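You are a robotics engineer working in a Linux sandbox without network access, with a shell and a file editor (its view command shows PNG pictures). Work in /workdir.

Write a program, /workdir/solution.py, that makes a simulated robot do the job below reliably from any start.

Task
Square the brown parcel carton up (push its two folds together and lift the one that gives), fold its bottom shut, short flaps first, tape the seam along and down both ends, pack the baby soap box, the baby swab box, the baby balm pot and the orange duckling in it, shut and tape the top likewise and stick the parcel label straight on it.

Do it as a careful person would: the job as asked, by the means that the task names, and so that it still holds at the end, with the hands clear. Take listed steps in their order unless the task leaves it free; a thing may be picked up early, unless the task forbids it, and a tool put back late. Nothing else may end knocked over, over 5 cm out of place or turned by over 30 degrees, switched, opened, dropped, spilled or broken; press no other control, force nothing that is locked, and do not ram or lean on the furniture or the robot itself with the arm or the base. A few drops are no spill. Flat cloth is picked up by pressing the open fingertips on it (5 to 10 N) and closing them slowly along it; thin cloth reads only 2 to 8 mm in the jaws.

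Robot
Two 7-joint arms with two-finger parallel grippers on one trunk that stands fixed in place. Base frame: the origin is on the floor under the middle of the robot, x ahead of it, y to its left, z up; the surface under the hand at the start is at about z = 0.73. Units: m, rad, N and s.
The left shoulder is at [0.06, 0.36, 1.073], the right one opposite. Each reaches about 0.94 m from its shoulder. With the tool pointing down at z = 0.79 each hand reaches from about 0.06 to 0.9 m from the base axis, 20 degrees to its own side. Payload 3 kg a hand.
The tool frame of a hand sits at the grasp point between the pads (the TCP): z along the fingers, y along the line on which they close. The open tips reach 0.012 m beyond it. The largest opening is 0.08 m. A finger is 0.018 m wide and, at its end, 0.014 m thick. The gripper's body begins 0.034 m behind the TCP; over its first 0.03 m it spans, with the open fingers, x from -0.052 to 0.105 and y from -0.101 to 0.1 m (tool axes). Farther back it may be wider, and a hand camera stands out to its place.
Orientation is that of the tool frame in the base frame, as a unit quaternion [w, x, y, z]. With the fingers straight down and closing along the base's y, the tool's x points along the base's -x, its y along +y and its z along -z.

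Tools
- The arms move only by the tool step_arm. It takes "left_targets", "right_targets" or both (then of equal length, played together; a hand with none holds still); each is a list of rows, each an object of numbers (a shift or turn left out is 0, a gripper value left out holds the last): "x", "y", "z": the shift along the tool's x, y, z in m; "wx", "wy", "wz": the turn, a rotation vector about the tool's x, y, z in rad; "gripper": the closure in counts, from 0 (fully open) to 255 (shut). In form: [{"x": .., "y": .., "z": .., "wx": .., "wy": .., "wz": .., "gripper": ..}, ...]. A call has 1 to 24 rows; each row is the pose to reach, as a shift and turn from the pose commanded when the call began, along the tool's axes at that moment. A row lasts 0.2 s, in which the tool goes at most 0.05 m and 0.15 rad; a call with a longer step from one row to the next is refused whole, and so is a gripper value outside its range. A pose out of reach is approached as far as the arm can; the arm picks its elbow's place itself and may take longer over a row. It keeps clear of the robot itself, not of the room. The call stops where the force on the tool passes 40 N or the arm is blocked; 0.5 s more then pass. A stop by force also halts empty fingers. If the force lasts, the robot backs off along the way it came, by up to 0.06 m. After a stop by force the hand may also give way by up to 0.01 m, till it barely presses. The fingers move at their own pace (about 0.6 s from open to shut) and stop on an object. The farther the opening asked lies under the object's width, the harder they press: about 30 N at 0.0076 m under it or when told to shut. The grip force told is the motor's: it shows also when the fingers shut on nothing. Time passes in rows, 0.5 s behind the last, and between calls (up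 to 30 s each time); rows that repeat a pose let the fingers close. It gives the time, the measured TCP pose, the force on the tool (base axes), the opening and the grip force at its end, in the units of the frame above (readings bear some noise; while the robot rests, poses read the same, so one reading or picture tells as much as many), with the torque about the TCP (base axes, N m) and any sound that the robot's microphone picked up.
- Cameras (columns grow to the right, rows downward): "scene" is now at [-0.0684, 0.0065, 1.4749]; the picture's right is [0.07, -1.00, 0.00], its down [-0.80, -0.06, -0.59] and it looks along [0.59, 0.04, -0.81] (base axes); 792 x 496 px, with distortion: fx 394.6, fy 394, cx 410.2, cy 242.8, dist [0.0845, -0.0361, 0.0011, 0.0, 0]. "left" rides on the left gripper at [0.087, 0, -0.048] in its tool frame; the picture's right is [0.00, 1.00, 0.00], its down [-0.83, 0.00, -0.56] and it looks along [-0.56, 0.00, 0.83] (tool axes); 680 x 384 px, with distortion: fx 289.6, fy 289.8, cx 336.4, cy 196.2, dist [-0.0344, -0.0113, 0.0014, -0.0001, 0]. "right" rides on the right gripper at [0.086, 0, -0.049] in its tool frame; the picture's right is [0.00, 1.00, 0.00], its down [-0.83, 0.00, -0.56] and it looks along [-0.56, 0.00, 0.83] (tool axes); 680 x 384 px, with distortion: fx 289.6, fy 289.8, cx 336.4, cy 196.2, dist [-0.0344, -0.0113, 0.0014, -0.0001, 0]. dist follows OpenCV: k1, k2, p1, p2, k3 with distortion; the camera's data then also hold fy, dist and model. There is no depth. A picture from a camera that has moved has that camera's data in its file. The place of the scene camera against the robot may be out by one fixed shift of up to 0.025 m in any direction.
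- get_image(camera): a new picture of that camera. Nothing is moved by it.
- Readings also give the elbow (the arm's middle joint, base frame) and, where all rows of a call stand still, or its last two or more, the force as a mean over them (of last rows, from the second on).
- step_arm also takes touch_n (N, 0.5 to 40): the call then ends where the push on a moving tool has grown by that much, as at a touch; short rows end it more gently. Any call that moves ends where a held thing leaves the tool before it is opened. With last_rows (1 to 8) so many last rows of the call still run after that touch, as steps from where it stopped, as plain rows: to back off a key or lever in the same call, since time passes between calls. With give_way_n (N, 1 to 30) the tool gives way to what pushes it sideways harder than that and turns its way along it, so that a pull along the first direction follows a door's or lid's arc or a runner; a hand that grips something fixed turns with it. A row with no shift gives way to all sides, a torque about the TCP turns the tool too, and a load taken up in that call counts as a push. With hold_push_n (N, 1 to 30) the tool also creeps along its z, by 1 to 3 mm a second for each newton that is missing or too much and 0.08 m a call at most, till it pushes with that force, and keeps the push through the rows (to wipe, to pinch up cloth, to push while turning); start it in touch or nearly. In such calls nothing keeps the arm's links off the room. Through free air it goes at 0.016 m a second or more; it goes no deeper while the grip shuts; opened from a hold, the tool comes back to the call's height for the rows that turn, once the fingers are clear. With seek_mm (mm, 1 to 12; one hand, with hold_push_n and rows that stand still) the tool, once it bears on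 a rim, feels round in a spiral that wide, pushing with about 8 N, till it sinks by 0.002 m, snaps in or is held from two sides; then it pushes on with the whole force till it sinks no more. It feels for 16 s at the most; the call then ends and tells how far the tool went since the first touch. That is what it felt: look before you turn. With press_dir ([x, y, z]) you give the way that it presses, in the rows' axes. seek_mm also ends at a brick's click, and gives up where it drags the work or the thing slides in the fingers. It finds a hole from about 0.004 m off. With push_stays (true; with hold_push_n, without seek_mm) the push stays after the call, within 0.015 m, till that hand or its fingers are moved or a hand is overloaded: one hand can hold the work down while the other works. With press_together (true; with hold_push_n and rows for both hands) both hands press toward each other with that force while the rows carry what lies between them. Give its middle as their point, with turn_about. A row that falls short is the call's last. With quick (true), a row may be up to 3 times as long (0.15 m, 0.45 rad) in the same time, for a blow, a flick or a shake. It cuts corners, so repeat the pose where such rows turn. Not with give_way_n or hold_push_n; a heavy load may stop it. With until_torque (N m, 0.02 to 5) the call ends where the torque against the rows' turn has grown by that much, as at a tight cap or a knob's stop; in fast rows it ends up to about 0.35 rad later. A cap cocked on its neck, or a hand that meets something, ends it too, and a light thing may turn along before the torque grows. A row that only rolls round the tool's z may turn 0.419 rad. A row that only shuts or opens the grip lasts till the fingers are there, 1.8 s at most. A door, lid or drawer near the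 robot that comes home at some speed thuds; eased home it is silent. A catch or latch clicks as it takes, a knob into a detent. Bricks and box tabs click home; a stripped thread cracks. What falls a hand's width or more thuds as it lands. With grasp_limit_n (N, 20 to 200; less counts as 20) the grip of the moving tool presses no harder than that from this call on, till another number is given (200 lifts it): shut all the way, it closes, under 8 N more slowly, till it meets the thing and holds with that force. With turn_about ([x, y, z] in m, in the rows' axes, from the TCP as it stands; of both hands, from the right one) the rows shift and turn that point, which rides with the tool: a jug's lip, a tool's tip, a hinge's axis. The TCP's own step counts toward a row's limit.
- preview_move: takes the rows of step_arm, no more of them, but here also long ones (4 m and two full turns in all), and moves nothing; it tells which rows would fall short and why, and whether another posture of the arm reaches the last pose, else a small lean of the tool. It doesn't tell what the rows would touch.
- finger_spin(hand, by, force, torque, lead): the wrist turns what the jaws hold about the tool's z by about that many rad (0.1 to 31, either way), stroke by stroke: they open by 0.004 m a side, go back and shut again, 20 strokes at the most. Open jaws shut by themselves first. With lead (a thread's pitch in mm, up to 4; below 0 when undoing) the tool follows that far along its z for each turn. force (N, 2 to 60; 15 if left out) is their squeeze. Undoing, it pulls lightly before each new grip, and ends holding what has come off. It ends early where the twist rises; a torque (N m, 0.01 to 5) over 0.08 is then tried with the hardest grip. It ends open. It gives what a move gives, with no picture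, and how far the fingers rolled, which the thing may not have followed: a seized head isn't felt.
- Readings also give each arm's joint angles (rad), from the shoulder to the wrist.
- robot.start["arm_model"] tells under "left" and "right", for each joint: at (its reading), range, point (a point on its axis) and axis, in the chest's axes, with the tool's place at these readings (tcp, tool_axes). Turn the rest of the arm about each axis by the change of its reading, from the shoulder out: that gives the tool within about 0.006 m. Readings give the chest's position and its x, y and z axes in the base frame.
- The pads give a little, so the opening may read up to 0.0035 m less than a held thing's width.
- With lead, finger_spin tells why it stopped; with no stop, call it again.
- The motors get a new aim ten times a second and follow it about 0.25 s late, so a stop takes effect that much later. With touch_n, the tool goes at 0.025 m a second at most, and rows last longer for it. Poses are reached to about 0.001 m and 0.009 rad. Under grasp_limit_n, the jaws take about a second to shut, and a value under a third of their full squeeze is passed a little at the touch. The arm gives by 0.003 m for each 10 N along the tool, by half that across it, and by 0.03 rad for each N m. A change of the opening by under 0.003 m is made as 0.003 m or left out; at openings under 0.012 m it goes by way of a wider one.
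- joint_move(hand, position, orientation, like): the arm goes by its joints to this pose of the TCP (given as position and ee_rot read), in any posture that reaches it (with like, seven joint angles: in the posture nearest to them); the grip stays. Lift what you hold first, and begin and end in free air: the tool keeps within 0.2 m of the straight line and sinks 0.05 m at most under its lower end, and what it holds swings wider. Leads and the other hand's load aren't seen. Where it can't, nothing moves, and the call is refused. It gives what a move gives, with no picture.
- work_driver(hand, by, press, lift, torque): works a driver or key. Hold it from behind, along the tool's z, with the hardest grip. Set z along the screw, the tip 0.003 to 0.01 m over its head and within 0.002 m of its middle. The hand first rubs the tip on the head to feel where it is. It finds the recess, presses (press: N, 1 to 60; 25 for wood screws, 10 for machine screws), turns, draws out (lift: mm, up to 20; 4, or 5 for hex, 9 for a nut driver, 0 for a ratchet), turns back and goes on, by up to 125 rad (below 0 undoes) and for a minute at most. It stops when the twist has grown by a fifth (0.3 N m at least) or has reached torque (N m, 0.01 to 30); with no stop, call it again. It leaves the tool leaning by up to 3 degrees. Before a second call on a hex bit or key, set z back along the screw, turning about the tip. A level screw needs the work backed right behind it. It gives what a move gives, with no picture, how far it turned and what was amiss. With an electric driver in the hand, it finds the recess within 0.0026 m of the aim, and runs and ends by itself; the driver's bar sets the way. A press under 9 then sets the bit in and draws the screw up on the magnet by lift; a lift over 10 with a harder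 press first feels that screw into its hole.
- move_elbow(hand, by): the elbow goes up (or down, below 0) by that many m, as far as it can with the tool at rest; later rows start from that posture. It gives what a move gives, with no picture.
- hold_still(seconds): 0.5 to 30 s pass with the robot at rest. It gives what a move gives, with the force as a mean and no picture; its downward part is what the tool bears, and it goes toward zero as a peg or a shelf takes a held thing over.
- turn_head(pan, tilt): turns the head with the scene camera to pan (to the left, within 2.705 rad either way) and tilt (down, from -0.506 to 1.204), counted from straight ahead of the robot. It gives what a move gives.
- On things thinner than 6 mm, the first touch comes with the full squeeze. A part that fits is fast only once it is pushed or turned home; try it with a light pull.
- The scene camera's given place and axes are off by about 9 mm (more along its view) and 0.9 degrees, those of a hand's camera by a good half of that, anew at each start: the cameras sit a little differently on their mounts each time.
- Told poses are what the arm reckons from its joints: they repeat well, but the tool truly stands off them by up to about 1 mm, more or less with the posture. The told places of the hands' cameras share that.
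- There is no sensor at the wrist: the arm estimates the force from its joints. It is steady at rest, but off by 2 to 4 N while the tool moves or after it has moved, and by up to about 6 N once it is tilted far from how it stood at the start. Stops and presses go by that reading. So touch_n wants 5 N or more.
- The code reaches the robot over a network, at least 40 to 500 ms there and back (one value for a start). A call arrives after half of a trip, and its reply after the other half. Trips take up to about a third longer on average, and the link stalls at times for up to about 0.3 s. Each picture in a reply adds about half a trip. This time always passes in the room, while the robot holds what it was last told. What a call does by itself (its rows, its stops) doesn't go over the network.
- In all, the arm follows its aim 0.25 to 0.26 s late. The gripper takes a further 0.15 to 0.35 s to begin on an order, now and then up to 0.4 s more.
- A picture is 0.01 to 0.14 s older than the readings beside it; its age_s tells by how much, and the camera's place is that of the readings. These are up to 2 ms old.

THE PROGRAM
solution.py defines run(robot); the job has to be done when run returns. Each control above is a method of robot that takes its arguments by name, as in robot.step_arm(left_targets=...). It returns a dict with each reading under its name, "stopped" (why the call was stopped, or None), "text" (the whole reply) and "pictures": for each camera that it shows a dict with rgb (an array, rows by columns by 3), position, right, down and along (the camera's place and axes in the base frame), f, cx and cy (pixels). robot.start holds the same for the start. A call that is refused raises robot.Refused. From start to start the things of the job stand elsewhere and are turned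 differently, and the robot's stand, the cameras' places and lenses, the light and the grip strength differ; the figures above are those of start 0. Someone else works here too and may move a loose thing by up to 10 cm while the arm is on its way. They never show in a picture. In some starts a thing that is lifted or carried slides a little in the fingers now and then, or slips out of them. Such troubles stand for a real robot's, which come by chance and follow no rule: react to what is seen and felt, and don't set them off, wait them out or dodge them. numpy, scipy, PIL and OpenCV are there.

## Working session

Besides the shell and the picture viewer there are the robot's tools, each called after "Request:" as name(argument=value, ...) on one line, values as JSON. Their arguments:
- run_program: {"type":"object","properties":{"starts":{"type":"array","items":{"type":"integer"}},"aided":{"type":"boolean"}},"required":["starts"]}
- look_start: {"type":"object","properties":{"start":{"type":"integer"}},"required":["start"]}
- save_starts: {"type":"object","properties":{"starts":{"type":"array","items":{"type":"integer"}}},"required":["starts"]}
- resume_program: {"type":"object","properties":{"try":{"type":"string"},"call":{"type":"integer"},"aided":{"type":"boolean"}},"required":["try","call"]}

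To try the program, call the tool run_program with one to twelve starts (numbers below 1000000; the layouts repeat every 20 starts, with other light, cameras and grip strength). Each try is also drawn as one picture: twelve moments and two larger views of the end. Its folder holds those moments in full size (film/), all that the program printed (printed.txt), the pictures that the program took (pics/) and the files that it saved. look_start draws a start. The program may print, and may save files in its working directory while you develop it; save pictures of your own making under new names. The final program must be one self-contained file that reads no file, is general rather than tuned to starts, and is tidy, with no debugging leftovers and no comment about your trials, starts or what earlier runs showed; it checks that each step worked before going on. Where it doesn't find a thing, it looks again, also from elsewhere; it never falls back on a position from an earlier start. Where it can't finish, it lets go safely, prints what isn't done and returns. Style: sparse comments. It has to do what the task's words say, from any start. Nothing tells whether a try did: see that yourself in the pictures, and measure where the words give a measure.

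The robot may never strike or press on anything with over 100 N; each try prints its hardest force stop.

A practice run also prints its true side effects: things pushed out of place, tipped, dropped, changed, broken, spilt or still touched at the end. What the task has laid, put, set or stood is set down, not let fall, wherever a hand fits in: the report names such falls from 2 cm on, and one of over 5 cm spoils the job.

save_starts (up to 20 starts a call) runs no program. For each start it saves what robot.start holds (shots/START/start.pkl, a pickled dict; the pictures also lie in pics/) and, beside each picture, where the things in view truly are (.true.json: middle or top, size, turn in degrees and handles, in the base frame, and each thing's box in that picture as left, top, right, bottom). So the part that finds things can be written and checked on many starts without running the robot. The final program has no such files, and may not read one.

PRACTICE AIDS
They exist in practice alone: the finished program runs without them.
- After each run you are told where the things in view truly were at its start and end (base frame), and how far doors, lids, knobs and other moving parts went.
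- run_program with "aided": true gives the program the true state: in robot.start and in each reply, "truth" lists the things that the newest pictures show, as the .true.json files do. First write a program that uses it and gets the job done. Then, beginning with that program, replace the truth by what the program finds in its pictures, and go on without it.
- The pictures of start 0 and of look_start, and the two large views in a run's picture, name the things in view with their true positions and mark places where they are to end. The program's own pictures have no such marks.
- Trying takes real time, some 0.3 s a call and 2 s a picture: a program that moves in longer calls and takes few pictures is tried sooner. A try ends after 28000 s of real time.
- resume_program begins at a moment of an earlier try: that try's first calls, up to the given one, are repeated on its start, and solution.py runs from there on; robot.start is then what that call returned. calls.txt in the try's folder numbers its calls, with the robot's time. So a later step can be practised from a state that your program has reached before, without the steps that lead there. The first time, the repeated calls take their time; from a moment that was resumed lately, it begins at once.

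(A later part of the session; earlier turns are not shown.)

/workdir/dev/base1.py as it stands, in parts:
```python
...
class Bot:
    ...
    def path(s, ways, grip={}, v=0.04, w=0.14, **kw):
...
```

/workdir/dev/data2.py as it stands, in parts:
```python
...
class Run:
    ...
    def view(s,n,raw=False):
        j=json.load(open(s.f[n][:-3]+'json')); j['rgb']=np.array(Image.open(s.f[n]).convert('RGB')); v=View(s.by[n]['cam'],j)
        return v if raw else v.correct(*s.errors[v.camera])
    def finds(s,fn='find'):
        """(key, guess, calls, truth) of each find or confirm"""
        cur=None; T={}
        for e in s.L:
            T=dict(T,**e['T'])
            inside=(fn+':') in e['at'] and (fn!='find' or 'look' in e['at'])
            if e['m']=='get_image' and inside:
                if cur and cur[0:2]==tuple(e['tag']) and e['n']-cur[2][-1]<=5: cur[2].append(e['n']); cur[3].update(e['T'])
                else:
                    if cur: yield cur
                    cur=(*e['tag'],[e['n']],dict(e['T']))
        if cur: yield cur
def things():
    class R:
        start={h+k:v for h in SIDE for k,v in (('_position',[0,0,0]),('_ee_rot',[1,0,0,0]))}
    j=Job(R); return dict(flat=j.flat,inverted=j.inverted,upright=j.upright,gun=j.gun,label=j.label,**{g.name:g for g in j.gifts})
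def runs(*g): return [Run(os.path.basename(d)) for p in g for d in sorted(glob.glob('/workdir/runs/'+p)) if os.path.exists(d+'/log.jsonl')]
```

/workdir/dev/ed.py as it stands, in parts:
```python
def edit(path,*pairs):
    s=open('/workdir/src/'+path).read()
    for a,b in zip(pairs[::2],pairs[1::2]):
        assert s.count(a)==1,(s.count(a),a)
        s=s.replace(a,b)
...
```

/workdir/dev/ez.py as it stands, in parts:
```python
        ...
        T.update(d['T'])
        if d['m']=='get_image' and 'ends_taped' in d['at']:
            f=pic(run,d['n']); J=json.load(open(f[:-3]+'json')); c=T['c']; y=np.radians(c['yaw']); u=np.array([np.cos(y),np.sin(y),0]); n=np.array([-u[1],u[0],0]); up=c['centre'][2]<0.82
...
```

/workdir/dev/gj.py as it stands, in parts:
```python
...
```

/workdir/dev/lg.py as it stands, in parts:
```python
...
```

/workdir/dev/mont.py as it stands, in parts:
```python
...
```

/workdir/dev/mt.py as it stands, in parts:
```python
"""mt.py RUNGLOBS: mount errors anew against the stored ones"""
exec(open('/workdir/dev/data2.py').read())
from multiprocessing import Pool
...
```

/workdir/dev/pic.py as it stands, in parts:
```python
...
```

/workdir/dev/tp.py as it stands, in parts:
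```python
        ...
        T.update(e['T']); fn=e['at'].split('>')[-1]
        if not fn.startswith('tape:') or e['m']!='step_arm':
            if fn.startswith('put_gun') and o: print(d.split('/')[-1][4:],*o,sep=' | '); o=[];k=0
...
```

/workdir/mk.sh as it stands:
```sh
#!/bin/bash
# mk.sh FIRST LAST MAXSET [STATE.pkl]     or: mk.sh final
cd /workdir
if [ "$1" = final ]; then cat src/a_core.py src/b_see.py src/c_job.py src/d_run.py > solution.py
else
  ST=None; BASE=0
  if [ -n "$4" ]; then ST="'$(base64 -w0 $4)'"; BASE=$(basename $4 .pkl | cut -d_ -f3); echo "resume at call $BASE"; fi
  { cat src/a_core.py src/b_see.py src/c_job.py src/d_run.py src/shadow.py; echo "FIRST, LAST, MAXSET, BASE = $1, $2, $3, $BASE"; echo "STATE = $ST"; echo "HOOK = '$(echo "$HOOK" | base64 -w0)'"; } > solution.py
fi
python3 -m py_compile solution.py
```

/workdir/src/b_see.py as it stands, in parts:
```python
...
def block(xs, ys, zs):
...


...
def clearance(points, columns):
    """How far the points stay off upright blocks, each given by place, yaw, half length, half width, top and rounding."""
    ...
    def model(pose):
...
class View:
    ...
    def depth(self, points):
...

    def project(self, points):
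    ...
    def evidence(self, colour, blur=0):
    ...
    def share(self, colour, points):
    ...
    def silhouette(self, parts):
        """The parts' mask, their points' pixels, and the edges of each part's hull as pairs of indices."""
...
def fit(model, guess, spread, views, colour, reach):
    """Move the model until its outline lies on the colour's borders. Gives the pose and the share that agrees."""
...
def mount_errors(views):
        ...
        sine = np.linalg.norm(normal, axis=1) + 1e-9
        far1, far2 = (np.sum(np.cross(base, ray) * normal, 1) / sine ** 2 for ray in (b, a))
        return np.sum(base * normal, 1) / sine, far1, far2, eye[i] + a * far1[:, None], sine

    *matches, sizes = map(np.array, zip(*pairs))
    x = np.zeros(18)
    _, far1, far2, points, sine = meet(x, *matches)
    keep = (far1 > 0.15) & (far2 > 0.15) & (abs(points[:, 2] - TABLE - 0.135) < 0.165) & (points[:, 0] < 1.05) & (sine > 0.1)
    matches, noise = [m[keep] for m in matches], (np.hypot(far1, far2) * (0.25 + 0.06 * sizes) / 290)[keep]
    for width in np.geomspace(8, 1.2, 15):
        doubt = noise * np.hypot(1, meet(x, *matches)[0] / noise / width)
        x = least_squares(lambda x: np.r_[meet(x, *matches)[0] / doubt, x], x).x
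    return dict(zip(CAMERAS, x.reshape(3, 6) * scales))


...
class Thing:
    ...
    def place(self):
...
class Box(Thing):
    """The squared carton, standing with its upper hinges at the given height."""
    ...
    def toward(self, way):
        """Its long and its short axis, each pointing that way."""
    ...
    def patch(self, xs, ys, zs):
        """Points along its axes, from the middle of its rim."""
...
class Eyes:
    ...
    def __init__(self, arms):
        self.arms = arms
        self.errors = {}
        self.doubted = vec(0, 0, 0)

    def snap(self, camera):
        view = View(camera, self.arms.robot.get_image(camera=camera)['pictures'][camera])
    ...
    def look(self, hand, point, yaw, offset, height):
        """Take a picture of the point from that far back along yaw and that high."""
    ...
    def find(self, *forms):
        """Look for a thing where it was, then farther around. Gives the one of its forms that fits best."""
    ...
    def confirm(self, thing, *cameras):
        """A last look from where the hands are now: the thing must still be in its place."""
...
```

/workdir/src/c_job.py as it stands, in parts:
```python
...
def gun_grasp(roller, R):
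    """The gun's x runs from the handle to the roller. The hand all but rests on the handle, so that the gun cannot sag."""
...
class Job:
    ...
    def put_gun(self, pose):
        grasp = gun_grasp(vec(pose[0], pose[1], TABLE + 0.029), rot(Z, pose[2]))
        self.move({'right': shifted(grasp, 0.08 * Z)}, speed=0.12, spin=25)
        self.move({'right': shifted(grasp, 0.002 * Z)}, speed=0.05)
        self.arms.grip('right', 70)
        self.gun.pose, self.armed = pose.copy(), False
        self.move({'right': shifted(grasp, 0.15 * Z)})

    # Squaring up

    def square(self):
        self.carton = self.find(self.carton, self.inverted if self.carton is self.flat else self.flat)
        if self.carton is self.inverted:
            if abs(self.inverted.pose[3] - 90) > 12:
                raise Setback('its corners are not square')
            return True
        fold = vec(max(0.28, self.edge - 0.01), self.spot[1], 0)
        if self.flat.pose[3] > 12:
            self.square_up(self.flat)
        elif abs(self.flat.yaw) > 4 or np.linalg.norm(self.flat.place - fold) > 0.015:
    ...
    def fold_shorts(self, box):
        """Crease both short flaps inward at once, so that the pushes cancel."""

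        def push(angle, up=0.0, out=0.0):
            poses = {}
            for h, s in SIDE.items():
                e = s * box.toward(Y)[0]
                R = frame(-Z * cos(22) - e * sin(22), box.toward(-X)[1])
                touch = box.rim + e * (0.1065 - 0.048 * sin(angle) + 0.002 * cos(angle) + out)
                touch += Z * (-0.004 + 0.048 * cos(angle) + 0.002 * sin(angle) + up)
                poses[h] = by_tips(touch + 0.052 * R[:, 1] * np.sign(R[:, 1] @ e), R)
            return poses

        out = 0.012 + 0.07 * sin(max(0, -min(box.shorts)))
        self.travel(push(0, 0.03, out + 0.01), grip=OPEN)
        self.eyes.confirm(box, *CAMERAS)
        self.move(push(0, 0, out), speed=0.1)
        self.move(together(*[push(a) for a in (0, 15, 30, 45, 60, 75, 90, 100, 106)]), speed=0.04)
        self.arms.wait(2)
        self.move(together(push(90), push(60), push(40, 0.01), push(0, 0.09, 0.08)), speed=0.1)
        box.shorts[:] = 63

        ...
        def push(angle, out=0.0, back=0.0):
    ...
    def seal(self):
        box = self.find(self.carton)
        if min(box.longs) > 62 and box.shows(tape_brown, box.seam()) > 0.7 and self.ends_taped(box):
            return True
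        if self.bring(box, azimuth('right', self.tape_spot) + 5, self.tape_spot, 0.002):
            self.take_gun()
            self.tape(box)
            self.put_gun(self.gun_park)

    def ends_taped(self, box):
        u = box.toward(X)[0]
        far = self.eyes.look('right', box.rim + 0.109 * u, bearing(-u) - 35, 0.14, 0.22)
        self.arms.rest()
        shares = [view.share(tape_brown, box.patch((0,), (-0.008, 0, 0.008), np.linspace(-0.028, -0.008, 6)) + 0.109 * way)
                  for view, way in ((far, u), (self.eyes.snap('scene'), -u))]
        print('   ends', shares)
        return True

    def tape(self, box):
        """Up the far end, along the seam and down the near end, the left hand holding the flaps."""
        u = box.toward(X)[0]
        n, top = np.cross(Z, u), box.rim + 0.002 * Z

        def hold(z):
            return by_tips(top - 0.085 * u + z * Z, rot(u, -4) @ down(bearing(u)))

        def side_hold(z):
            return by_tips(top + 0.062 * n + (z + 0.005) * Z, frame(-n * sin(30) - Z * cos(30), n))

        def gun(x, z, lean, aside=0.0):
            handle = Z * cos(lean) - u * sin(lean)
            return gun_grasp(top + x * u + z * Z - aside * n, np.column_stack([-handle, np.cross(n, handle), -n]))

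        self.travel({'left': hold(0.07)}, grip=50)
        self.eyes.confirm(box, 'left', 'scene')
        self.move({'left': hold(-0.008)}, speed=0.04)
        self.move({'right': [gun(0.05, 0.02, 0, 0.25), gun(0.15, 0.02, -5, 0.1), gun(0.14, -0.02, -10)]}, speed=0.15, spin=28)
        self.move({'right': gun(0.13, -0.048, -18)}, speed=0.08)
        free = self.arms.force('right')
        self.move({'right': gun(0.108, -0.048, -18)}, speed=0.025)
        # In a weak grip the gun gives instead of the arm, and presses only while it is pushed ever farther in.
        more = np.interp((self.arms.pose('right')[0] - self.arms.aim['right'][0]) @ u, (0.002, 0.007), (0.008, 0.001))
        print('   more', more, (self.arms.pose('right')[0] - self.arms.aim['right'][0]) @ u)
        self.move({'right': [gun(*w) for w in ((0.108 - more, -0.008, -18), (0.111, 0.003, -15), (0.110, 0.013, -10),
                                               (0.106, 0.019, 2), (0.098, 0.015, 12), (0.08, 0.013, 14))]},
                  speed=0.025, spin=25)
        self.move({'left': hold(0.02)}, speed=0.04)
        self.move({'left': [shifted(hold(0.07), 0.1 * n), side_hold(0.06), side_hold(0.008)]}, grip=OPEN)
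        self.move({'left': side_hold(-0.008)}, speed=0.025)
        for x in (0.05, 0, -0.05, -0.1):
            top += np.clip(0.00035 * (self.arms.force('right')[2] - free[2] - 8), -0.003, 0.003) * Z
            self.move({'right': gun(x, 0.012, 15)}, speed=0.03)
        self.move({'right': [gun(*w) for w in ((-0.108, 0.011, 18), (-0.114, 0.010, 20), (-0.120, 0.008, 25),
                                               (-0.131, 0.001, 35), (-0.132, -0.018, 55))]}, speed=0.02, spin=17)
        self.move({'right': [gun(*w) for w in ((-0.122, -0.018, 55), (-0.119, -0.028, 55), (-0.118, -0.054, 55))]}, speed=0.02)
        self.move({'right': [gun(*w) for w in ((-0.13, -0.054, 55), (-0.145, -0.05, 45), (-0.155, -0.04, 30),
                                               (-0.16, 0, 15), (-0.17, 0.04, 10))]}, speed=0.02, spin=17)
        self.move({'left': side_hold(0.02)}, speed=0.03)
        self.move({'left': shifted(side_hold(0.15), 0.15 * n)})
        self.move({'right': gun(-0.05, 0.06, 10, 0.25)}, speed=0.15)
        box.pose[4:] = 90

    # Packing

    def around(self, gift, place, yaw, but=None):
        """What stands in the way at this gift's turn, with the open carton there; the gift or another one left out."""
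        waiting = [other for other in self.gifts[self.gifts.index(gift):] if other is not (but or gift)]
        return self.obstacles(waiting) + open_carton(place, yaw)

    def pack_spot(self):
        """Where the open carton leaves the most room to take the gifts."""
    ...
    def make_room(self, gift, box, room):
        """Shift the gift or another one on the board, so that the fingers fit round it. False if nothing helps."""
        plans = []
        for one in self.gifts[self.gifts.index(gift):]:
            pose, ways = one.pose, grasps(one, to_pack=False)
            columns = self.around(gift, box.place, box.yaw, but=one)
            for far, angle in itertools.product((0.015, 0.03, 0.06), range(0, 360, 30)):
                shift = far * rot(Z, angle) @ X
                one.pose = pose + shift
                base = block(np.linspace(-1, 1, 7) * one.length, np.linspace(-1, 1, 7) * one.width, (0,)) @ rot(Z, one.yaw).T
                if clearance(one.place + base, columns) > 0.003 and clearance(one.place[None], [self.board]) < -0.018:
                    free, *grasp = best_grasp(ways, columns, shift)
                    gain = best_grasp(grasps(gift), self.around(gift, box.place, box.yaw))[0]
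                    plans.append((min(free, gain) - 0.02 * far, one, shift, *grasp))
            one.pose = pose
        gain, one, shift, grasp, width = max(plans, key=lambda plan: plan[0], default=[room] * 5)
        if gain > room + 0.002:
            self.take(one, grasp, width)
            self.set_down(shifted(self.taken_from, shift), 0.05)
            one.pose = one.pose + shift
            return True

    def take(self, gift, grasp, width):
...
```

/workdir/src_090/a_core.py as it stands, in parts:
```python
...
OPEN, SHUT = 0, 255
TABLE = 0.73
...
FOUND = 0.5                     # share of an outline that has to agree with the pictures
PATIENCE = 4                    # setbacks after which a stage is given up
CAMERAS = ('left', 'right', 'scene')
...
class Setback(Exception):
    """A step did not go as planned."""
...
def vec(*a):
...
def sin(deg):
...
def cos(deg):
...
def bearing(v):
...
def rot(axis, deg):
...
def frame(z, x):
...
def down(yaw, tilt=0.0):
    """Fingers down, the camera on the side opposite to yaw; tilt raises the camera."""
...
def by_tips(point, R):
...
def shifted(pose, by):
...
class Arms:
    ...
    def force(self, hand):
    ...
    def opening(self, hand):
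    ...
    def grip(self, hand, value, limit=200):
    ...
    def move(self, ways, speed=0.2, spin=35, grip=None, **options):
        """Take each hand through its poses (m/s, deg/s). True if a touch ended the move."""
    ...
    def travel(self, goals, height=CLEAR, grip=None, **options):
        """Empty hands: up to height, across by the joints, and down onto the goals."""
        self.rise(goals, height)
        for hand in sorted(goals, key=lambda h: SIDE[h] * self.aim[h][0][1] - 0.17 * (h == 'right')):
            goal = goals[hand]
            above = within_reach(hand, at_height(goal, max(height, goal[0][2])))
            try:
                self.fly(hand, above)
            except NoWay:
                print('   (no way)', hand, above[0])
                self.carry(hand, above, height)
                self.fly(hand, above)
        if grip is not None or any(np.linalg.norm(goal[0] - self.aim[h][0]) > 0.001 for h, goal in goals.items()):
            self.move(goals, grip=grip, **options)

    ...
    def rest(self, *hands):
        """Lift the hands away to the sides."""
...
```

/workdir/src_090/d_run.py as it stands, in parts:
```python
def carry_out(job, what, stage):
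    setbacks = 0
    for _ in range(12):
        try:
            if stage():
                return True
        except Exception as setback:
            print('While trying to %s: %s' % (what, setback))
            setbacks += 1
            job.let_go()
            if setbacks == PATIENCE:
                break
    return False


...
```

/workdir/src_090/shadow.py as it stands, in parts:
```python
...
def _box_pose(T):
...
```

```bash
cd /workdir; cat > dev/em.py <<'E'
"""em.py RUNGLOBS: colours of tape and card on the end walls"""
exec(open('/workdir/dev/data2.py').read())
for r in runs(*sys.argv[1:]):
    T={}; o=''
    for e in r.L:
        T.update(e['T'])
        if e['m']=='get_image' and 'ends_taped' in e['at'] and e['cam']!='scene':
            b=Box(0.1135 if T['c']['centre'][2]<0.82 else 0.1865); b.pose=_box_pose(T); v=r.view(e['n']); w=b.toward(v.eye-b.rim)[0]
            for ys,zs in (((-0.008,0,0.008),np.linspace(-0.046,-0.04,3)),((-0.055,-0.045,0.045,0.055),np.linspace(-0.04,-0.012,4))):
                u,t=np.int32(v.project(b.patch((0,),ys,zs)+0.109*w)).T; a,c=np.median(v.tints[t,u],0); o+=' %.2f %.2f v%3d /'%(a+c,a,np.median(v.value[t,u]))
            o+=' %.1f |'%v.share(tape_brown,b.patch((0,),(-0.008,0,0.008),np.linspace(-0.028,-0.008,6))+0.109*w)
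    print(r.name[4:],o)
E
python3 dev/em.py '090_*' '089_*' '092_*'
```

```text
start81  1.37 0.45 v 80 / 0.63 0.25 v 72 / 0.0 | 1.36 0.45 v 73 / 0.65 0.26 v 67 / 0.1 |
start88  1.51 0.47 v 75 / 0.64 0.26 v 67 / 1.0 | 1.39 0.46 v 87 / 0.62 0.25 v 78 / 1.0 |
start89  1.31 0.45 v 88 / 0.62 0.24 v 77 / 1.0 | 1.31 0.45 v 87 / 0.62 0.25 v 77 / 1.0 |
start93  1.39 0.46 v 82 / 0.61 0.24 v 72 / 1.0 | 1.35 0.45 v 80 / 0.61 0.25 v 70 / 1.0 |
start94  1.44 0.47 v 81 / 0.64 0.25 v 73 / 1.0 | 1.32 0.45 v 86 / 0.64 0.25 v 75 / 1.0 |
start95  1.49 0.46 v 75 / 0.62 0.25 v 70 / 0.0 | 1.50 0.47 v 75 / 0.62 0.25 v 67 / 1.0 |
start96  1.41 0.46 v103 / 0.62 0.24 v 93 / 1.0 | 1.33 0.45 v 92 / 0.62 0.25 v 82 / 1.0 |
start98  1.28 0.44 v 85 / 0.60 0.24 v 75 / 1.0 | 1.19 0.42 v 65 / 0.62 0.25 v 60 / 0.0 |
start45  1.46 0.46 v 73 / 0.66 0.26 v 66 / 1.0 |
start81  1.37 0.46 v 77 / 0.64 0.25 v 68 / 1.0 |
```

```bash
cd /workdir; python3 - <<'E'
import sys; sys.path.insert(0,'dev')
from ed import edit
edit('a_core.py', "PATIENCE = 4 ", "PATIENCE = 6 ",
"                print('   (no way)', hand, above[0])\n", "")
edit('d_run.py', "range(12)", "range(16)")
edit('b_see.py',
"""    matches, noise = [m[keep] for m in matches], (np.hypot(far1, far2) * (0.25 + 0.06 * sizes) / 290)[keep]
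""", """    noise = np.hypot(far1, far2) * (0.25 + 0.06 * sizes) / 290 * np.take((1, 1, 2), cameras)[matches[0]]
    matches, noise = [m[keep] for m in matches], noise[keep]
""",
"""        self.errors = {}
        self.arms.rest()
""", """        self.errors = {}
        self.arms.robot.turn_head(pan=-0.08, tilt=0.92)
        self.arms.rest()
""")
edit('c_job.py',
"""        out = 0.012 + 0.07 * sin(max(0, -min(box.shorts)))
        self.travel(push(0, 0.03, out + 0.01), grip=OPEN)
        self.eyes.confirm(box, *CAMERAS)
        self.move(push(0, 0, out), speed=0.1)
""", """        splay = max(0, -min(box.shorts))
        out = 0.012 + 0.07 * sin(splay)
        self.travel(push(0, 0.03, out + 0.01), grip=OPEN)
        self.eyes.confirm(box, *CAMERAS)
        self.move(push(0, min(0, 0.0755 * cos(splay) - 0.062), out + 0.004), speed=0.1)
""",
"""        u = box.toward(X)[0]
        far = self.eyes.look('right', box.rim + 0.109 * u, bearing(-u) - 35, 0.14, 0.22)
        self.arms.rest()
        shares = [view.share(tape_brown, box.patch((0,), (-0.008, 0, 0.008), np.linspace(-0.028, -0.008, 6)) + 0.109 * way)
                  for view, way in ((far, u), (self.eyes.snap('scene'), -u))]
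        print('   ends', shares)
        return True
""", """        leg = box.patch((0,), (-0.008, 0, 0.008), np.linspace(-0.035, -0.012, 6))
        ends = (0.109 * box.toward(way)[0] for way in (-X, X))
        return all(self.eyes.look('right', box.rim + end, bearing(-end) - 35, 0.14, 0.22).share(tape_brown, leg + end) > 0.6
                   for end in ends)
""",
"""        self.move({'right': shifted(grasp, 0.08 * Z)}, speed=0.12, spin=25)
        self.move({'right': shifted(grasp, 0.002 * Z)}, speed=0.05)
        self.arms.grip('right', 70)
        self.gun.pose, self.armed = pose.copy(), False
        self.move({'right': shifted(grasp, 0.15 * Z)})
""", """        self.move({'right': shifted(grasp, 0.08 * Z)}, speed=0.12, spin=25)
        self.move({'right': shifted(grasp, 0.018 * Z)}, speed=0.05)
        self.move({'right': shifted(grasp, 0.002 * Z)}, speed=0.02, touch_n=12)
        self.arms.grip('right', 70)
        self.gun.pose, self.armed = pose.copy(), False
        self.move({'right': shifted(grasp, 0.15 * Z)})

    def gun_slide(self):
        \"\"\"How far the gun has slid in the fingers, along its own axes.\"\"\"
        view, (p, R) = self.eyes.snap('right'), self.arms.pose('right')
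        lying, turn = gun_grasp((TABLE + 0.029) * Z, np.eye(3))
        view.eye, view.R = lying + turn @ R.T @ (view.eye - p), turn @ R.T @ view.R
        pose, share = fit(lambda pose: [part + pose[3] * Z for part in self.gun.model(pose)], (0, 0, 0, 0),
                          (0.01, 0.001, 1, 0.01), [view], blue, 0.02)
        print('   slide', pose, share)
        return pose[[0, 1, 3]] * (share > FOUND and np.hypot(pose[0], pose[3]) > 0.004)
""",
"""            return gun_grasp(top + x * u + z * Z - aside * n, np.column_stack([-handle, np.cross(n, handle), -n]))
""", """            R = np.column_stack([-handle, np.cross(n, handle), -n])
            return gun_grasp(top + x * u + z * Z - aside * n - R @ slide, R)
""",
"""        n, top = np.cross(Z, u), box.rim + 0.002 * Z
""", """        n, top, slide = np.cross(Z, u), box.rim + 0.002 * Z, np.zeros(3)
""",
"""        self.move({'right': gun(0.13, -0.048, -18)}, speed=0.08)
""", """        slide = self.gun_slide()
        self.move({'right': gun(0.13, -0.048, -18)}, speed=0.08)
""",
"""        print('   more', more, (self.arms.pose('right')[0] - self.arms.aim['right'][0]) @ u)
""", "",
"""((-0.122, -0.018, 55), (-0.119, -0.028, 55), (-0.118, -0.054, 55))]}, speed=0.02)
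""", """((-0.122, -0.018, 55), (-0.119, -0.028, 55), (more / 2 - 0.118, -0.054, 55))]},
                  speed=0.02)
""",
"""itertools.product((0.015, 0.03, 0.06), range(0, 360, 30)):""", """itertools.product((0.015, 0.03, 0.06, 0.1), range(0, 360, 30)):""",
"""                base = block(np.linspace(-1, 1, 7) * one.length, np.linspace(-1, 1, 7) * one.width, (0,)) @ rot(Z, one.yaw).T
                if clearance(one.place + base, columns) > 0.003 and clearance(one.place[None], [self.board]) < -0.018:
""", """                base = one.place + block(*np.outer((one.length, one.width), np.linspace(-1, 1, 7)), (0,)) @ rot(Z, one.yaw).T
                on_board = clearance(one.place[None], [self.board]) < -0.018
                on_table = clearance(base, [self.board]) > 0.015 and base[:, 0].min() > self.edge + 0.02
                if clearance(base, columns) > 0.003 and (on_board or on_table and one is gift):
""",
"Shift the gift or another one on the board, so", "Shift the gift or another one, so")
E
cat > /tmp/hook.py <<'E'
_tg = job.take_gun
def tg():
    g = job.find(job.gun); g.pose[:2] -= 0.014 * (rot(Z, g.yaw) @ X)[:2]; c = job.eyes.confirm; job.eyes.confirm = lambda *a: None
    _tg(); del job.eyes.confirm
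job.take_gun = tg
E
HOOK="$(cat /tmp/hook.py)" ./mk.sh 4 4 2 runs/090_start81/state_4_207.pkl
```

```text
resume at call 207
```

Request:
resume_program(try="090_start81", call=207, aided=true)

```text
start 81: the program ran to its end; ended at 785 s after 161 calls; force stops 1, the hardest at 52 N; side effects: none; picture: runs/093_start81/film.png
truly, at the start (base frame, m): brown parcel carton middle [0.42, -0.332, 0.732], turned -24.0 degrees; baby soap box middle [0.4, 0.111, 0.754], turned -51.0 degrees; brown parcel carton inside top [0.4, -0.378, 0.808], turned -24.0 degrees; baby swab box middle [0.413, -0.027, 0.759], turned -41.0 degrees; baby balm pot middle [0.337, 0.049, 0.758], turned -135.0 degrees; orange duckling middle [0.475, 0.035, 0.761], turned 155.0 degrees; parcel label middle [0.617, 0.084, 0.805], turned -96.0 degrees; brown parcel carton back bottom flap middle [0.52, -0.479, 0.741], turned to 0.0 degrees (shut 90.0, open 0.0); brown parcel carton front bottom flap middle [0.382, -0.418, 0.732], turned to 0.0 degrees (shut 90.0, open 0.0); blue tape gun middle [0.422, -0.579, 0.759], turned -1.0 degrees; brown parcel carton left bottom flap middle [0.357, -0.402, 0.738], turned to 0.0 degrees (shut 90.0, open 0.0); gift board middle [0.408, 0.042, 0.734], turned -135.0 degrees; brown parcel carton back wall middle [0.558, -0.393, 0.741], turned to 178.0 degrees (shut 90.0, open 0.0); brown parcel carton left wall middle [0.393, -0.32, 0.738], turned to 2.0 degrees (shut 90.0, open 0.0); label feeder middle [0.642, 0.081, 0.767], turned -96.0 degrees; brown parcel carton back top flap middle [0.595, -0.307, 0.741], turned to 0.0 degrees (shut 90.0, open 0.0)
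truly, at the end (base frame, m): brown parcel carton middle [0.465, -0.156, 0.861], turned -158.0 degrees; baby soap box middle [0.4, 0.111, 0.754], turned -51.0 degrees; baby swab box middle [0.413, -0.027, 0.759], turned -41.0 degrees; baby balm pot middle [0.337, 0.049, 0.758], turned -135.0 degrees; orange duckling middle [0.475, 0.035, 0.761], turned 155.0 degrees; parcel label middle [0.617, 0.084, 0.805], turned -96.0 degrees; blue tape gun middle [0.471, -0.487, 0.779], turned -13.0 degrees; brown parcel carton back wall middle [0.522, -0.299, 0.861], turned to 90.2 degrees (shut 90.0, open 0.0); brown parcel carton back bottom flap middle [0.512, -0.274, 0.944], turned to 44.5 degrees (shut 90.0, open 0.0); brown parcel carton right bottom flap middle [0.43, -0.254, 0.916], turned to 86.5 degrees (shut 90.0, open 0.0); brown parcel carton back top flap middle [0.522, -0.299, 0.768], turned to 0.0 degrees (shut 90.0, open 0.0); brown parcel carton right wall middle [0.395, -0.268, 0.861], turned to 89.8 degrees (shut 90.0, open 0.0)
truly, parts that move: brown parcel carton back bottom flap turns from 90 (shut) to 0 (open) degrees: 0 at the start, 0 to 84.7 on the way, 44.5 at the end; brown parcel carton front bottom flap turns from 90 (shut) to 0 (open) degrees: 0 at the start, 0 to 90.3 on the way, 42.1 at the end; brown parcel carton left bottom flap turns from 90 (shut) to 0 (open) degrees: 0 at the start, 0 to 98 on the way, 86.3 at the end; brown parcel carton back wall turns from 90 (shut) to 0 (open) degrees: 178 at the start, 89.6 to 178 on the way, 90.2 at the end; brown parcel carton left wall turns from 90 (shut) to 0 (open) degrees: 2 at the start, 2 to 90.4 on the way, 89.8 at the end; brown parcel carton back top flap turns from 90 (shut) to 0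 (open) degrees: 0 at the start, 0 to 1.2 on the way, 0 at the end; brown parcel carton right bottom flap turns from 90 (shut) to 0 (open) degrees: 86.7 at the start, 86.5 to 90 on the way, 86.5 at the end; brown parcel carton right wall turns from 90 (shut) to 0 (open) degrees: 89.6 at the start, 87.4 to 90.4 on the way, 89.8 at the end
   slide [ 0.    -0.     0.094  0.002] 0.0
While trying to tape the bottom: stopped in row 6 (right hand): the force on the tool passed its limit at 52 N (the readings are from after the stop); the commanded pose is now the measured one
    at 252 step:1620 seal:1274 put_gun:941 move:179
  ! 254 let_go:866>put_gun:941 ['heard: thud']
While trying to tape the bottom: the tape gun is not to be found
    at 339 step:1620 seal:1272 tg:3 find2:1588 find:750
While trying to tape the bottom: the tape gun is not to be found
    at 365 step:1620 seal:1272 tg:3 find2:1588 find:750
```

```bash
cd /workdir; python3 dev/gj.py 093_start81 228 248 | cut -c1-60; python3 dev/mont.py /tmp/e1.png 3 0.7 $(python3 dev/pic.py 093_start81 $(python3 dev/lg.py 093_start81 0 999 x | grep -B1 -A0 'xxxx'; python3 -c "
import json
print(*[e['n'] for e in map(json.loads,open('runs/093_start81/log.jsonl')) if e['m']=='get_image' and ('gun_slide' in e['at'] or 'ends_taped' in e['at'] or 'genexpr' in e['at'])])")); grep -c . runs/093_start81/full.txt
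```

```text
228 22.1 [55 17 -8] [ 0. -0. -3.] L [-1. -1. 18.] [('right b
229 22.1 [54 17 -8] [ 0. -1. -5.] L [-0. -2. 17.] [('right b
230 22.1 [55 17 -9] [ 2.  1. -4.] L [-0. -2. 18.] [('right b
231 22.1 [56 18 -9] [ 2.  1. -4.] L [-0. -2. 18.] [('right b
232 22.1 [54 17 -8] [ 1.  0. -5.] L [-0. -1. 18.] [('right b
233 23.1 [54 21 -8] [ 6.  2. -4.] L [ 0. -1. 18.] [('right b
234 23.1 [55 20 -7] [ 4.  2. -5.] L [-1. -1. 18.] [('right b
235 24.8 [54 25 -7] [ 7.  3. -0.] L [-0. -0. 18.] [('right b
236 24.8 [55 25 -7] [ 4.  2. -2.] L [-0. -0.  1.] [('right b
237 22.1 [59 17 -8] [ 2.  0. -5.] L [-1. -1.  4.] [('left bo
238 22.1 [59 17 -8] [ 2.  0. -5.] L [-0. -1. 13.] [('left bo
239 22.1 [60 17 -8] [ 6.  3. -3.] L [-1. -1. 13.] [('left bo
240 26.7 [57 30 -5] [ 7.  3. -4.] L [-0.  0. 13.] [('left bo
241 31.3 [54 40 -3] [ 9.  4. -3.] L [-5. -2. 14.] [('left bo
242 30.4 [55 38 -6] [4. 4. 2.] L [-6. -3. 13.] [('left botto
243 29.0 [56 36 -9] [5. 4. 3.] L [-6. -4. 13.] [('left botto
244 31.5 [ 54  40 -13] [9. 7. 7.] L [-3. -3. 12.] [('left bo
245 36.5 [ 45  44 -12] [-16. -12.  12.] L [ 9. 12. 10.] [('l
246 38.0 [ 41  46 -13] [-11.  -6.  13.] L [ 1.  7. 12.] [('l
247 27.9 [ 49  31 -12] [ 1.  0. -6.] L [ 1.  5. 13.] [('left
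248 27.7 [ 49  30 -13] [ 0. -0. -7.] L [ 1.  5. 13.] [('left
21
```

```bash
cd /workdir; python3 dev/lg.py 093_start81 224 256 r | cut -c1-170; cat > /tmp/gv.py <<'E'
exec(open('/workdir/dev/data2.py').read())
r=Run(sys.argv[1]); ims=[]
for e in r.L:
    if e['m']=='get_image' and 'gun_slide' in e['at']:
        view=r.view(e['n']); p,q=e['tool']['right'][:2]; p=vec(*p); R=Rotation.from_quat(q[1:]+q[:1]).as_matrix()
        lying, turn = gun_grasp((TABLE + 0.029) * Z, np.eye(3))
        view.eye, view.R = lying + turn @ R.T @ (view.eye - p), turn @ R.T @ view.R
        g=things()['gun']; im=view.rgb[...,::-1].copy(); m=view.silhouette(g.model((0,0,0)))[0]; cs,_=cv2.findContours(m,0,1); cv2.drawContours(im,cs,-1,(0,255,0),1)
        ims.append(np.hstack([im,cv2.cvtColor(np.uint8(127+127*view.evidence(blue)),8)])); print(view.eye,view.depth(g.model((0,0,0))[0]))
cv2.imwrite('/tmp/m.png',np.vstack(ims))
E
python3 /tmp/gv.py 093_start81
```

```text
224 joint tape:1298 r [ 0.455 -0.713  0.859] op 0.0221 F [ 0 -1 -2]   
225 step_ tape:1298 r [ 0.454 -0.713  0.859] op 0.0221 F [ 0  0 -3]   
226 get_i snap:709 r [ 0.454 -0.713  0.859] op 0.0221 F [ 0  0 -3]   
227 get_i snap:709 r [ 0.454 -0.713  0.859] op 0.0221 F [ 0  0 -3]   
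228 step_ tape:1300 r [ 0.454 -0.712  0.859] op 0.0221 F [ 0  0 -3]   
229 step_ tape:1301 r [ 0.689 -0.33   1.117] op 0.0221 F [ 0 -1 -5]   
230 step_ tape:1301 r [ 0.682 -0.157  1.072] op 0.0221 F [ 2  1 -4]   
231 get_i snap:709 r [ 0.682 -0.157  1.072] op 0.0221 F [ 2  1 -4]   
232 step_ tape:1303 r [ 0.696 -0.151  1.033] op 0.0221 F [ 1  0 -5]   
233 step_ tape:1305 r [ 0.677 -0.159  1.033] op 0.0231 F [ 6  2 -4]   
234 step_ tape:1308 r [ 0.63  -0.176  1.115] op 0.0231 F [ 4  2 -5]   
235 step_ tape:1308 r [ 0.556 -0.204  1.117] op 0.0248 F [7 3 0]   
236 step_ tape:1311 r [ 0.557 -0.205  1.116] op 0.0248 F [ 4  2 -2]   
237 step_ tape:1312 r [ 0.556 -0.204  1.115] op 0.0221 F [ 2  0 -5]   
238 step_ tape:1313 r [ 0.556 -0.204  1.115] op 0.0221 F [ 2  0 -5]   
239 step_ tape:1316 r [ 0.527 -0.215  1.111] op 0.0221 F [ 6  3 -3]   
240 step_ tape:1316 r [ 0.479 -0.232  1.109] op 0.0267 F [ 7  3 -4]   
241 step_ tape:1316 r [ 0.433 -0.25   1.107] op 0.0313 F [ 9  4 -3]   
242 step_ tape:1316 r [ 0.384 -0.267  1.105] op 0.0304 F [4 4 2]   
243 step_ tape:1317 r [ 0.307 -0.296  1.083] op 0.0290 F [5 4 3]   
244 step_ tape:1317 r [ 0.248 -0.317  1.024] op 0.0315 F [9 7 7]   
245 step_ tape:1319 r [ 0.26  -0.316  0.989] op 0.0365 F [-16 -12  12]   
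246 step_ tape:1321 r [ 0.288 -0.305  1.049] op 0.0380 F [-11  -6  13]   
247 step_ tape:1321 r [ 0.332 -0.287  1.121] op 0.0279 F [ 1  0 -6]   
248 step_ tape:1321 r [ 0.334 -0.287  1.132] op 0.0277 F [ 0  0 -7]   
249 step_ tape:1323 r [ 0.334 -0.287  1.133] op 0.0273 F [ 2  0 -3]   
250 step_ tape:1324 r [ 0.335 -0.288  1.133] op 0.0258 F [ 1  0 -3]   
251 step_ tape:1325 r [ 0.534 -0.48   1.152] op 0.0221 F [ 1  0 -5]   
252 step_ put_gun:941 r [ 0.524 -0.522  1.114] op 0.0221 F [2 0 3]   stopped in row 6 (right hand): the force on the tool passed its limit at 52 N (the readings are from 
253 hold_ let_go:862 r [ 0.524 -0.523  1.114] op 0.0221 F [2 1 2]   
254 step_ put_gun:941 r [ 0.502 -0.599  1.007] op 0.0000 F [1 1 0]  ['heard: thud'] stopped in row 8 (right hand): the held thing left the tool; the commanded pose is now
255 step_ let_go:877 r [ 0.501 -0.599  1.08 ] op 0.0000 F [ 1  1 -2]   
256 joint let_go:878 r [ 0.502 -0.599  1.08 ] op 0.0000 F [ 0  1 -1]   
[-0.281  0.028  0.779] [ 0.012 -0.006  0.012 -0.006  0.114  0.096  0.113  0.096]
```

View /tmp/m.png

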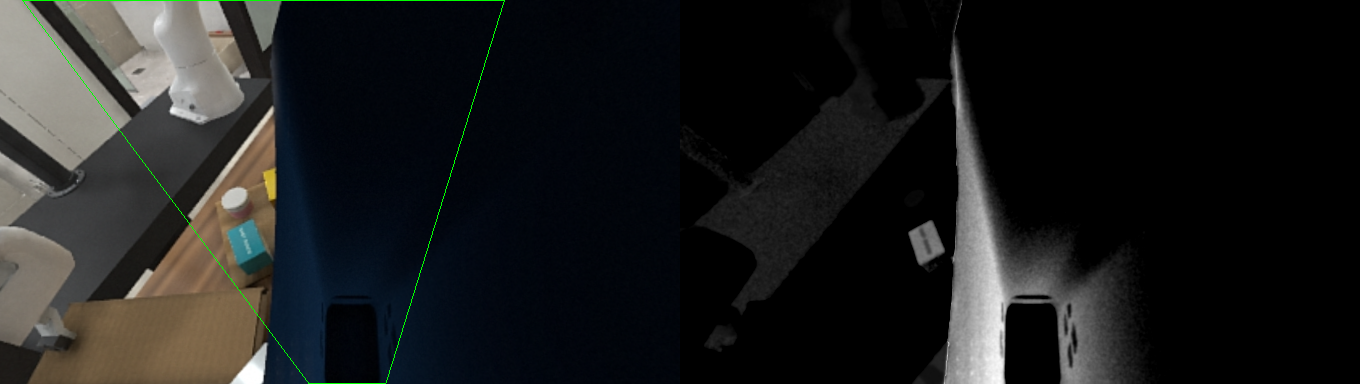

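```bash
cd /workdir; python3 - <<'E'
import sys,re; sys.path.insert(0,'dev')
s=open('src/c_job.py').read()
a=s.index("\n    def gun_slide(self):"); b=s.index("\n    # Squaring up")
s=s[:a]+s[b:]
a=s.index("    def tape(self, box):"); b=s.index("    # Packing")
s=s[:a]+'''    def tape(self, box):
        """Up the far end, along the seam and down the near end, the left hand holding the flaps."""
        u = box.toward(X)[0]
        n, top, slide = np.cross(Z, u), box.rim + 0.002 * Z, 0.0

        def hold(z):
            return by_tips(top - 0.085 * u + z * Z, rot(u, -4) @ down(bearing(u)))

        def side_hold(z):
            return by_tips(top + 0.062 * n + (z + 0.005) * Z, frame(-n * sin(30) - Z * cos(30), n))

        def gun(x, z, lean, aside=0.0):
            handle = Z * cos(lean) - u * sin(lean)
            return gun_grasp(top + x * u + z * Z - aside * n + slide * handle, np.column_stack([-handle, np.cross(n, handle), -n]))

        def roll(*stops, speed=0.02, spin=17):
            self.move({'right': [gun(*stop) for stop in stops]}, speed, spin)

        self.travel({'left': hold(0.07)}, grip=50)
        self.eyes.confirm(box, 'left', 'scene')
        self.move({'left': hold(-0.008)}, speed=0.04)
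        roll((0.05, 0.02, 0, 0.25), (0.15, 0.02, -5, 0.1), (0.14, -0.02, -10), speed=0.15, spin=28)
        roll((0.13, -0.048, -18), speed=0.08, spin=35)
        free, width = self.arms.force('right'), self.arms.opening('right')
        roll((0.108, -0.048, -18), speed=0.025)
        # In a weak grip the gun gives instead of the arm, and it presses only while it is pushed ever farther in.
        more = np.interp((self.arms.pose('right')[0] - self.arms.aim['right'][0]) @ u, (0.002, 0.007), (0.008, 0.001))
        roll((0.108 - more, -0.008, -18), (0.111, 0.003, -15), speed=0.025, spin=25)
        for slide in (0, 0.008, 0.016, 0.024):
            roll((0.112, 0.014, -10), (0.106, 0.019, 2), (0.098, 0.015, 12), (0.085, 0.013, 14), speed=0.025, spin=25)
            print('   pried', self.arms.opening('right') - width)
            if self.arms.opening('right') < width + 0.0006:
                break
        else:
            raise Setback('the roller is caught at the edge')
        self.move({'left': hold(0.02)}, speed=0.04)
        self.move({'left': [shifted(hold(0.07), 0.1 * n), side_hold(0.06), side_hold(0.008)]}, grip=OPEN)
        self.move({'left': side_hold(-0.008)}, speed=0.025)
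        for x in (0.05, 0, -0.05, -0.1):
            top += np.clip(0.00035 * (self.arms.force('right')[2] - free[2] - 8), -0.003, 0.003) * Z
            roll((x, 0.012, 15), speed=0.03)
        roll((-0.108, 0.011, 18), (-0.114, 0.010, 20), (-0.120, 0.008, 25), (-0.131, 0.001, 35), (-0.132, -0.018, 55))
        roll((-0.122, -0.018, 55), (-0.119, -0.028, 55), (more / 2 - 0.118, -0.054, 55))
        roll((-0.13, -0.054, 55), (-0.145, -0.05, 45), (-0.155, -0.04, 30), (-0.16, 0, 15), (-0.17, 0.04, 10))
        self.move({'left': side_hold(0.02)}, speed=0.03)
        self.move({'left': shifted(side_hold(0.15), 0.15 * n)})
        roll((-0.05, 0.06, 10, 0.25), speed=0.15, spin=35)
        box.pose[4:] = 90

'''+s[b:]
open('src/c_job.py','w').write(s)
E
cat > /tmp/hook.py <<'E'
_t = job.tape; G = _t.__func__.__globals__; _g = G['gun_grasp']
def t(box):
    G['gun_grasp'] = lambda r, R: _g(r + 0.014 * R[:, 0], R)
    try: _t(box)
    finally: G['gun_grasp'] = _g
job.tape = t
E
sed -i "s/if not fn.startswith('tape:') or/if not fn.startswith(('tape:','roll:')) or/" dev/tp.py
HOOK="$(cat /tmp/hook.py)" ./mk.sh 4 4 0 runs/090_start81/state_4_207.pkl
```

```text
resume at call 207
```

Request:
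resume_program(try="090_start81", call=207, aided=true)

```text
start 81: the program ran to its end; ended at 778 s after 125 calls; force stops 0; side effects: none; picture: runs/094_start81/film.png
truly, at the start (base frame, m): brown parcel carton middle [0.42, -0.332, 0.732], turned -24.0 degrees; baby soap box middle [0.4, 0.111, 0.754], turned -51.0 degrees; brown parcel carton inside top [0.4, -0.378, 0.808], turned -24.0 degrees; baby swab box middle [0.413, -0.027, 0.759], turned -41.0 degrees; baby balm pot middle [0.337, 0.049, 0.758], turned -135.0 degrees; orange duckling middle [0.475, 0.035, 0.761], turned 155.0 degrees; parcel label middle [0.617, 0.084, 0.805], turned -96.0 degrees; brown parcel carton back bottom flap middle [0.52, -0.479, 0.741], turned to 0.0 degrees (shut 90.0, open 0.0); brown parcel carton front bottom flap middle [0.382, -0.418, 0.732], turned to 0.0 degrees (shut 90.0, open 0.0); blue tape gun middle [0.422, -0.579, 0.759], turned -1.0 degrees; brown parcel carton left bottom flap middle [0.357, -0.402, 0.738], turned to 0.0 degrees (shut 90.0, open 0.0); gift board middle [0.408, 0.042, 0.734], turned -135.0 degrees; brown parcel carton back wall middle [0.558, -0.393, 0.741], turned to 178.0 degrees (shut 90.0, open 0.0); brown parcel carton left wall middle [0.393, -0.32, 0.738], turned to 2.0 degrees (shut 90.0, open 0.0); label feeder middle [0.642, 0.081, 0.767], turned -96.0 degrees; brown parcel carton back top flap middle [0.595, -0.307, 0.741], turned to 0.0 degrees (shut 90.0, open 0.0)
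truly, at the end (base frame, m): brown parcel carton middle [0.463, -0.156, 0.861], turned -158.0 degrees; baby soap box middle [0.4, 0.111, 0.754], turned -51.0 degrees; brown parcel carton inside top [0.492, -0.227, 0.911], turned -158.0 degrees; baby swab box middle [0.413, -0.027, 0.759], turned -41.0 degrees; baby balm pot middle [0.337, 0.049, 0.758], turned -135.0 degrees; orange duckling middle [0.475, 0.035, 0.761], turned 155.0 degrees; parcel label middle [0.617, 0.084, 0.805], turned -96.0 degrees; brown parcel carton left bottom flap middle [0.554, -0.201, 0.913], turned to 89.7 degrees (shut 90.0, open 0.0); brown parcel carton back bottom flap middle [0.504, -0.264, 0.918], turned to 89.2 degrees (shut 90.0, open 0.0); brown parcel carton left wall middle [0.59, -0.187, 0.861], turned to 88.8 degrees (shut 90.0, open 0.0); brown parcel carton front bottom flap middle [0.478, -0.191, 0.918], turned to 89.3 degrees (shut 90.0, open 0.0); brown parcel carton back wall middle [0.518, -0.299, 0.861], turned to 91.2 degrees (shut 90.0, open 0.0); brown parcel carton right bottom flap middle [0.427, -0.254, 0.913], turned to 89.7 degrees (shut 90.0, open 0.0); brown parcel carton left top flap middle [0.591, -0.187, 0.772], turned to -1.3 degrees (shut 90.0, open 0.0); brown parcel carton right wall middle [0.392, -0.268, 0.861], turned to 88.8 degrees (shut 90.0, open 0.0); parcel leaflet middle [0.801, -0.368, 0.863], turned -87.0 degrees
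truly, parts that move: brown parcel carton back bottom flap turns from 90 (shut) to 0 (open) degrees: 0 at the start, 0 to 89.2 on the way, 89.2 at the end; brown parcel carton front bottom flap turns from 90 (shut) to 0 (open) degrees: 0 at the start, 0 to 90.3 on the way, 89.3 at the end; brown parcel carton left bottom flap turns from 90 (shut) to 0 (open) degrees: 0 at the start, 0 to 90 on the way, 89.7 at the end; brown parcel carton back wall turns from 90 (shut) to 0 (open) degrees: 178 at the start, 90.1 to 178 on the way, 91.2 at the end; brown parcel carton left wall turns from 90 (shut) to 0 (open) degrees: 2 at the start, 2 to 89.9 on the way, 88.8 at the end; brown parcel carton back top flap turns from 90 (shut) to 0 (open) degrees: 0 at the start, 0 to 2.3 on the way, 1.5 at the end; brown parcel carton right bottom flap turns from 90 (shut) to 0 (open) degrees: 86.7 at the start, 86.7 to 90 on the way, 89.7 at the end; brown parcel carton right wall turns from 90 (shut) to 0 (open) degrees: 89.6 at the start, 88.8 to 89.9 on the way, 88.8 at the end
   pried 0.0023
   pried 0.0019999999999999983
   pried 0.0017999999999999995
   pried 0.0
   pried 0.0023
   pried 0.0019999999999999983
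   pried 0.0
done 4 call 332 t=778
```

```bash
cd /workdir; python3 dev/tp.py 30 '094_*' | tr '|' '\n'; sed -i "s/'ends_taped' in d\['at'\]/'ends_taped' in d['at']/" dev/ez.py; python3 dev/ez.py '094_*'; python3 -c "
import cv2; cv2.imwrite('/tmp/ez.png',cv2.resize(cv2.imread('/tmp/ez.png'),None,fx=2,fy=2))"
```

```text
start81 
 232 r 138.5 -4.9 -34.1 F 0 0 c -0.9 
 233 r 126.7 -4.7 -61.9 F 2 -0 c -0.5 
 234 r 108.4 -3.0 -62.7 F 6 0 c -0.5 
 235 r 107.6 -4.5 -10.8 F 2 -2 c -0.5 
 236 r 99.1 -3.2 2.0 F 7 2 c -0.5 
 237 r 94.0 -3.2 0.9 F 7 1 c -0.5 
 238 r 110.9 -3.5 8.8 F 5 0 c -0.5 
 239 r 91.0 -1.6 8.8 F 7 3 c -0.5 
 240 r 112.7 -3.5 16.0 F 5 0 c -0.5 
 241 r 88.0 -4.0 16.0 F 6 -0 c -0.2 
 242 r 110.6 -4.5 24.7 F 1 -1 c -0.2 
 243 r 81.2 -3.3 23.0 F 1 2 c -0.2 
 244 r 83.1 -3.3 23.0 F 1 3 c -1.6 
 245 r 83.1 -3.7 22.9 F 0 4 c -1.6 
 246 r 83.6 -3.2 22.9 F 1 3 c -2.0 
 247 r 50.0 -2.2 22.7 F 3 11 c -2.0 
 248 r 0.2 -1.1 22.8 F 2 6 c -2.0 
 249 r -48.5 -0.5 22.8 F 4 10 c -2.0 
 250 r -99.7 0.4 23.0 F 3 8 c -2.0 
 251 r -133.1 3.0 10.5 F 1 0 c -2.0 
 252 r -139.9 4.2 -13.6 F 1 0 c -2.0 
 253 r -124.2 3.6 -50.5 F -4 1 c -2.0 
 254 r -158.5 3.4 -31.2 F -0 -3 c -2.0
start81 
 291 r 138.4 -2.0 -34.0 F 0 0 c -0.4 
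 292 r 125.6 -1.1 -61.2 F -1 -1 c -0.4 
 293 r 109.9 -0.5 -61.9 F 5 1 c -0.4 
 294 r 109.1 -1.0 -10.7 F 1 -1 c -0.4 
 295 r 99.8 -0.7 1.6 F 4 2 c -0.4 
 296 r 94.7 -0.1 0.6 F 5 3 c -0.4 
 297 r 111.5 -0.9 9.0 F 2 1 c -0.4 
 298 r 91.6 0.5 8.5 F 5 1 c -0.4 
 299 r 111.9 -0.8 16.6 F 2 2 c -0.4 
 300 r 88.6 -1.9 20.2 F 3 15 c -0.4 
 301 r 88.2 -2.0 20.2 F 2 15 c 0.0 
 302 r 87.8 -2.1 20.1 F -0 16 c 0.0 
 303 r 88.5 -2.5 20.2 F 0 15 c -0.4 
 304 r 51.4 0.2 20.2 F 1 11 c 0.2 
 305 r 2.5 0.6 20.2 F 2 9 c 0.2 
 306 r -48.4 1.1 20.2 F 0 8 c 0.2 
 307 r -99.3 0.9 20.2 F 1 4 c -0.4 
 308 r -128.4 1.9 8.5 F 1 0 c -0.7 
 309 r -133.1 2.5 -12.4 F -1 0 c -0.7 
 310 r -117.9 2.6 -49.4 F -4 3 c 0.6 
 311 r -156.3 1.7 -31.2 F -1 -1 c 0.6
```

View /tmp/ez.png

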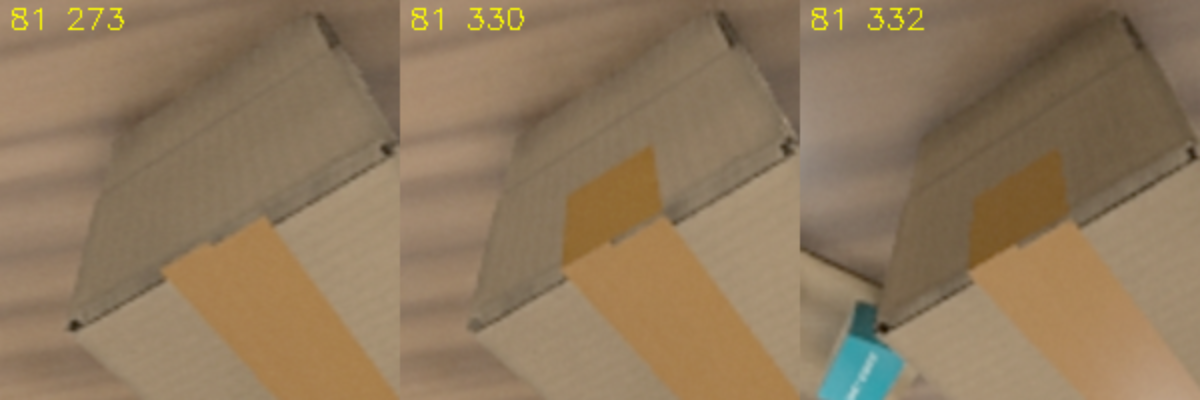

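```bash
cd /workdir; sed -i "s/            print('   pried', self.arms.opening('right') - width)/            print('   pried %.1f more %.1f' % (1e3 * (self.arms.opening('right') - width), 1e3 * more))/" src/c_job.py; cp -r src src_095; ./mk.sh 0 14 8
```

```text
(no output)
```

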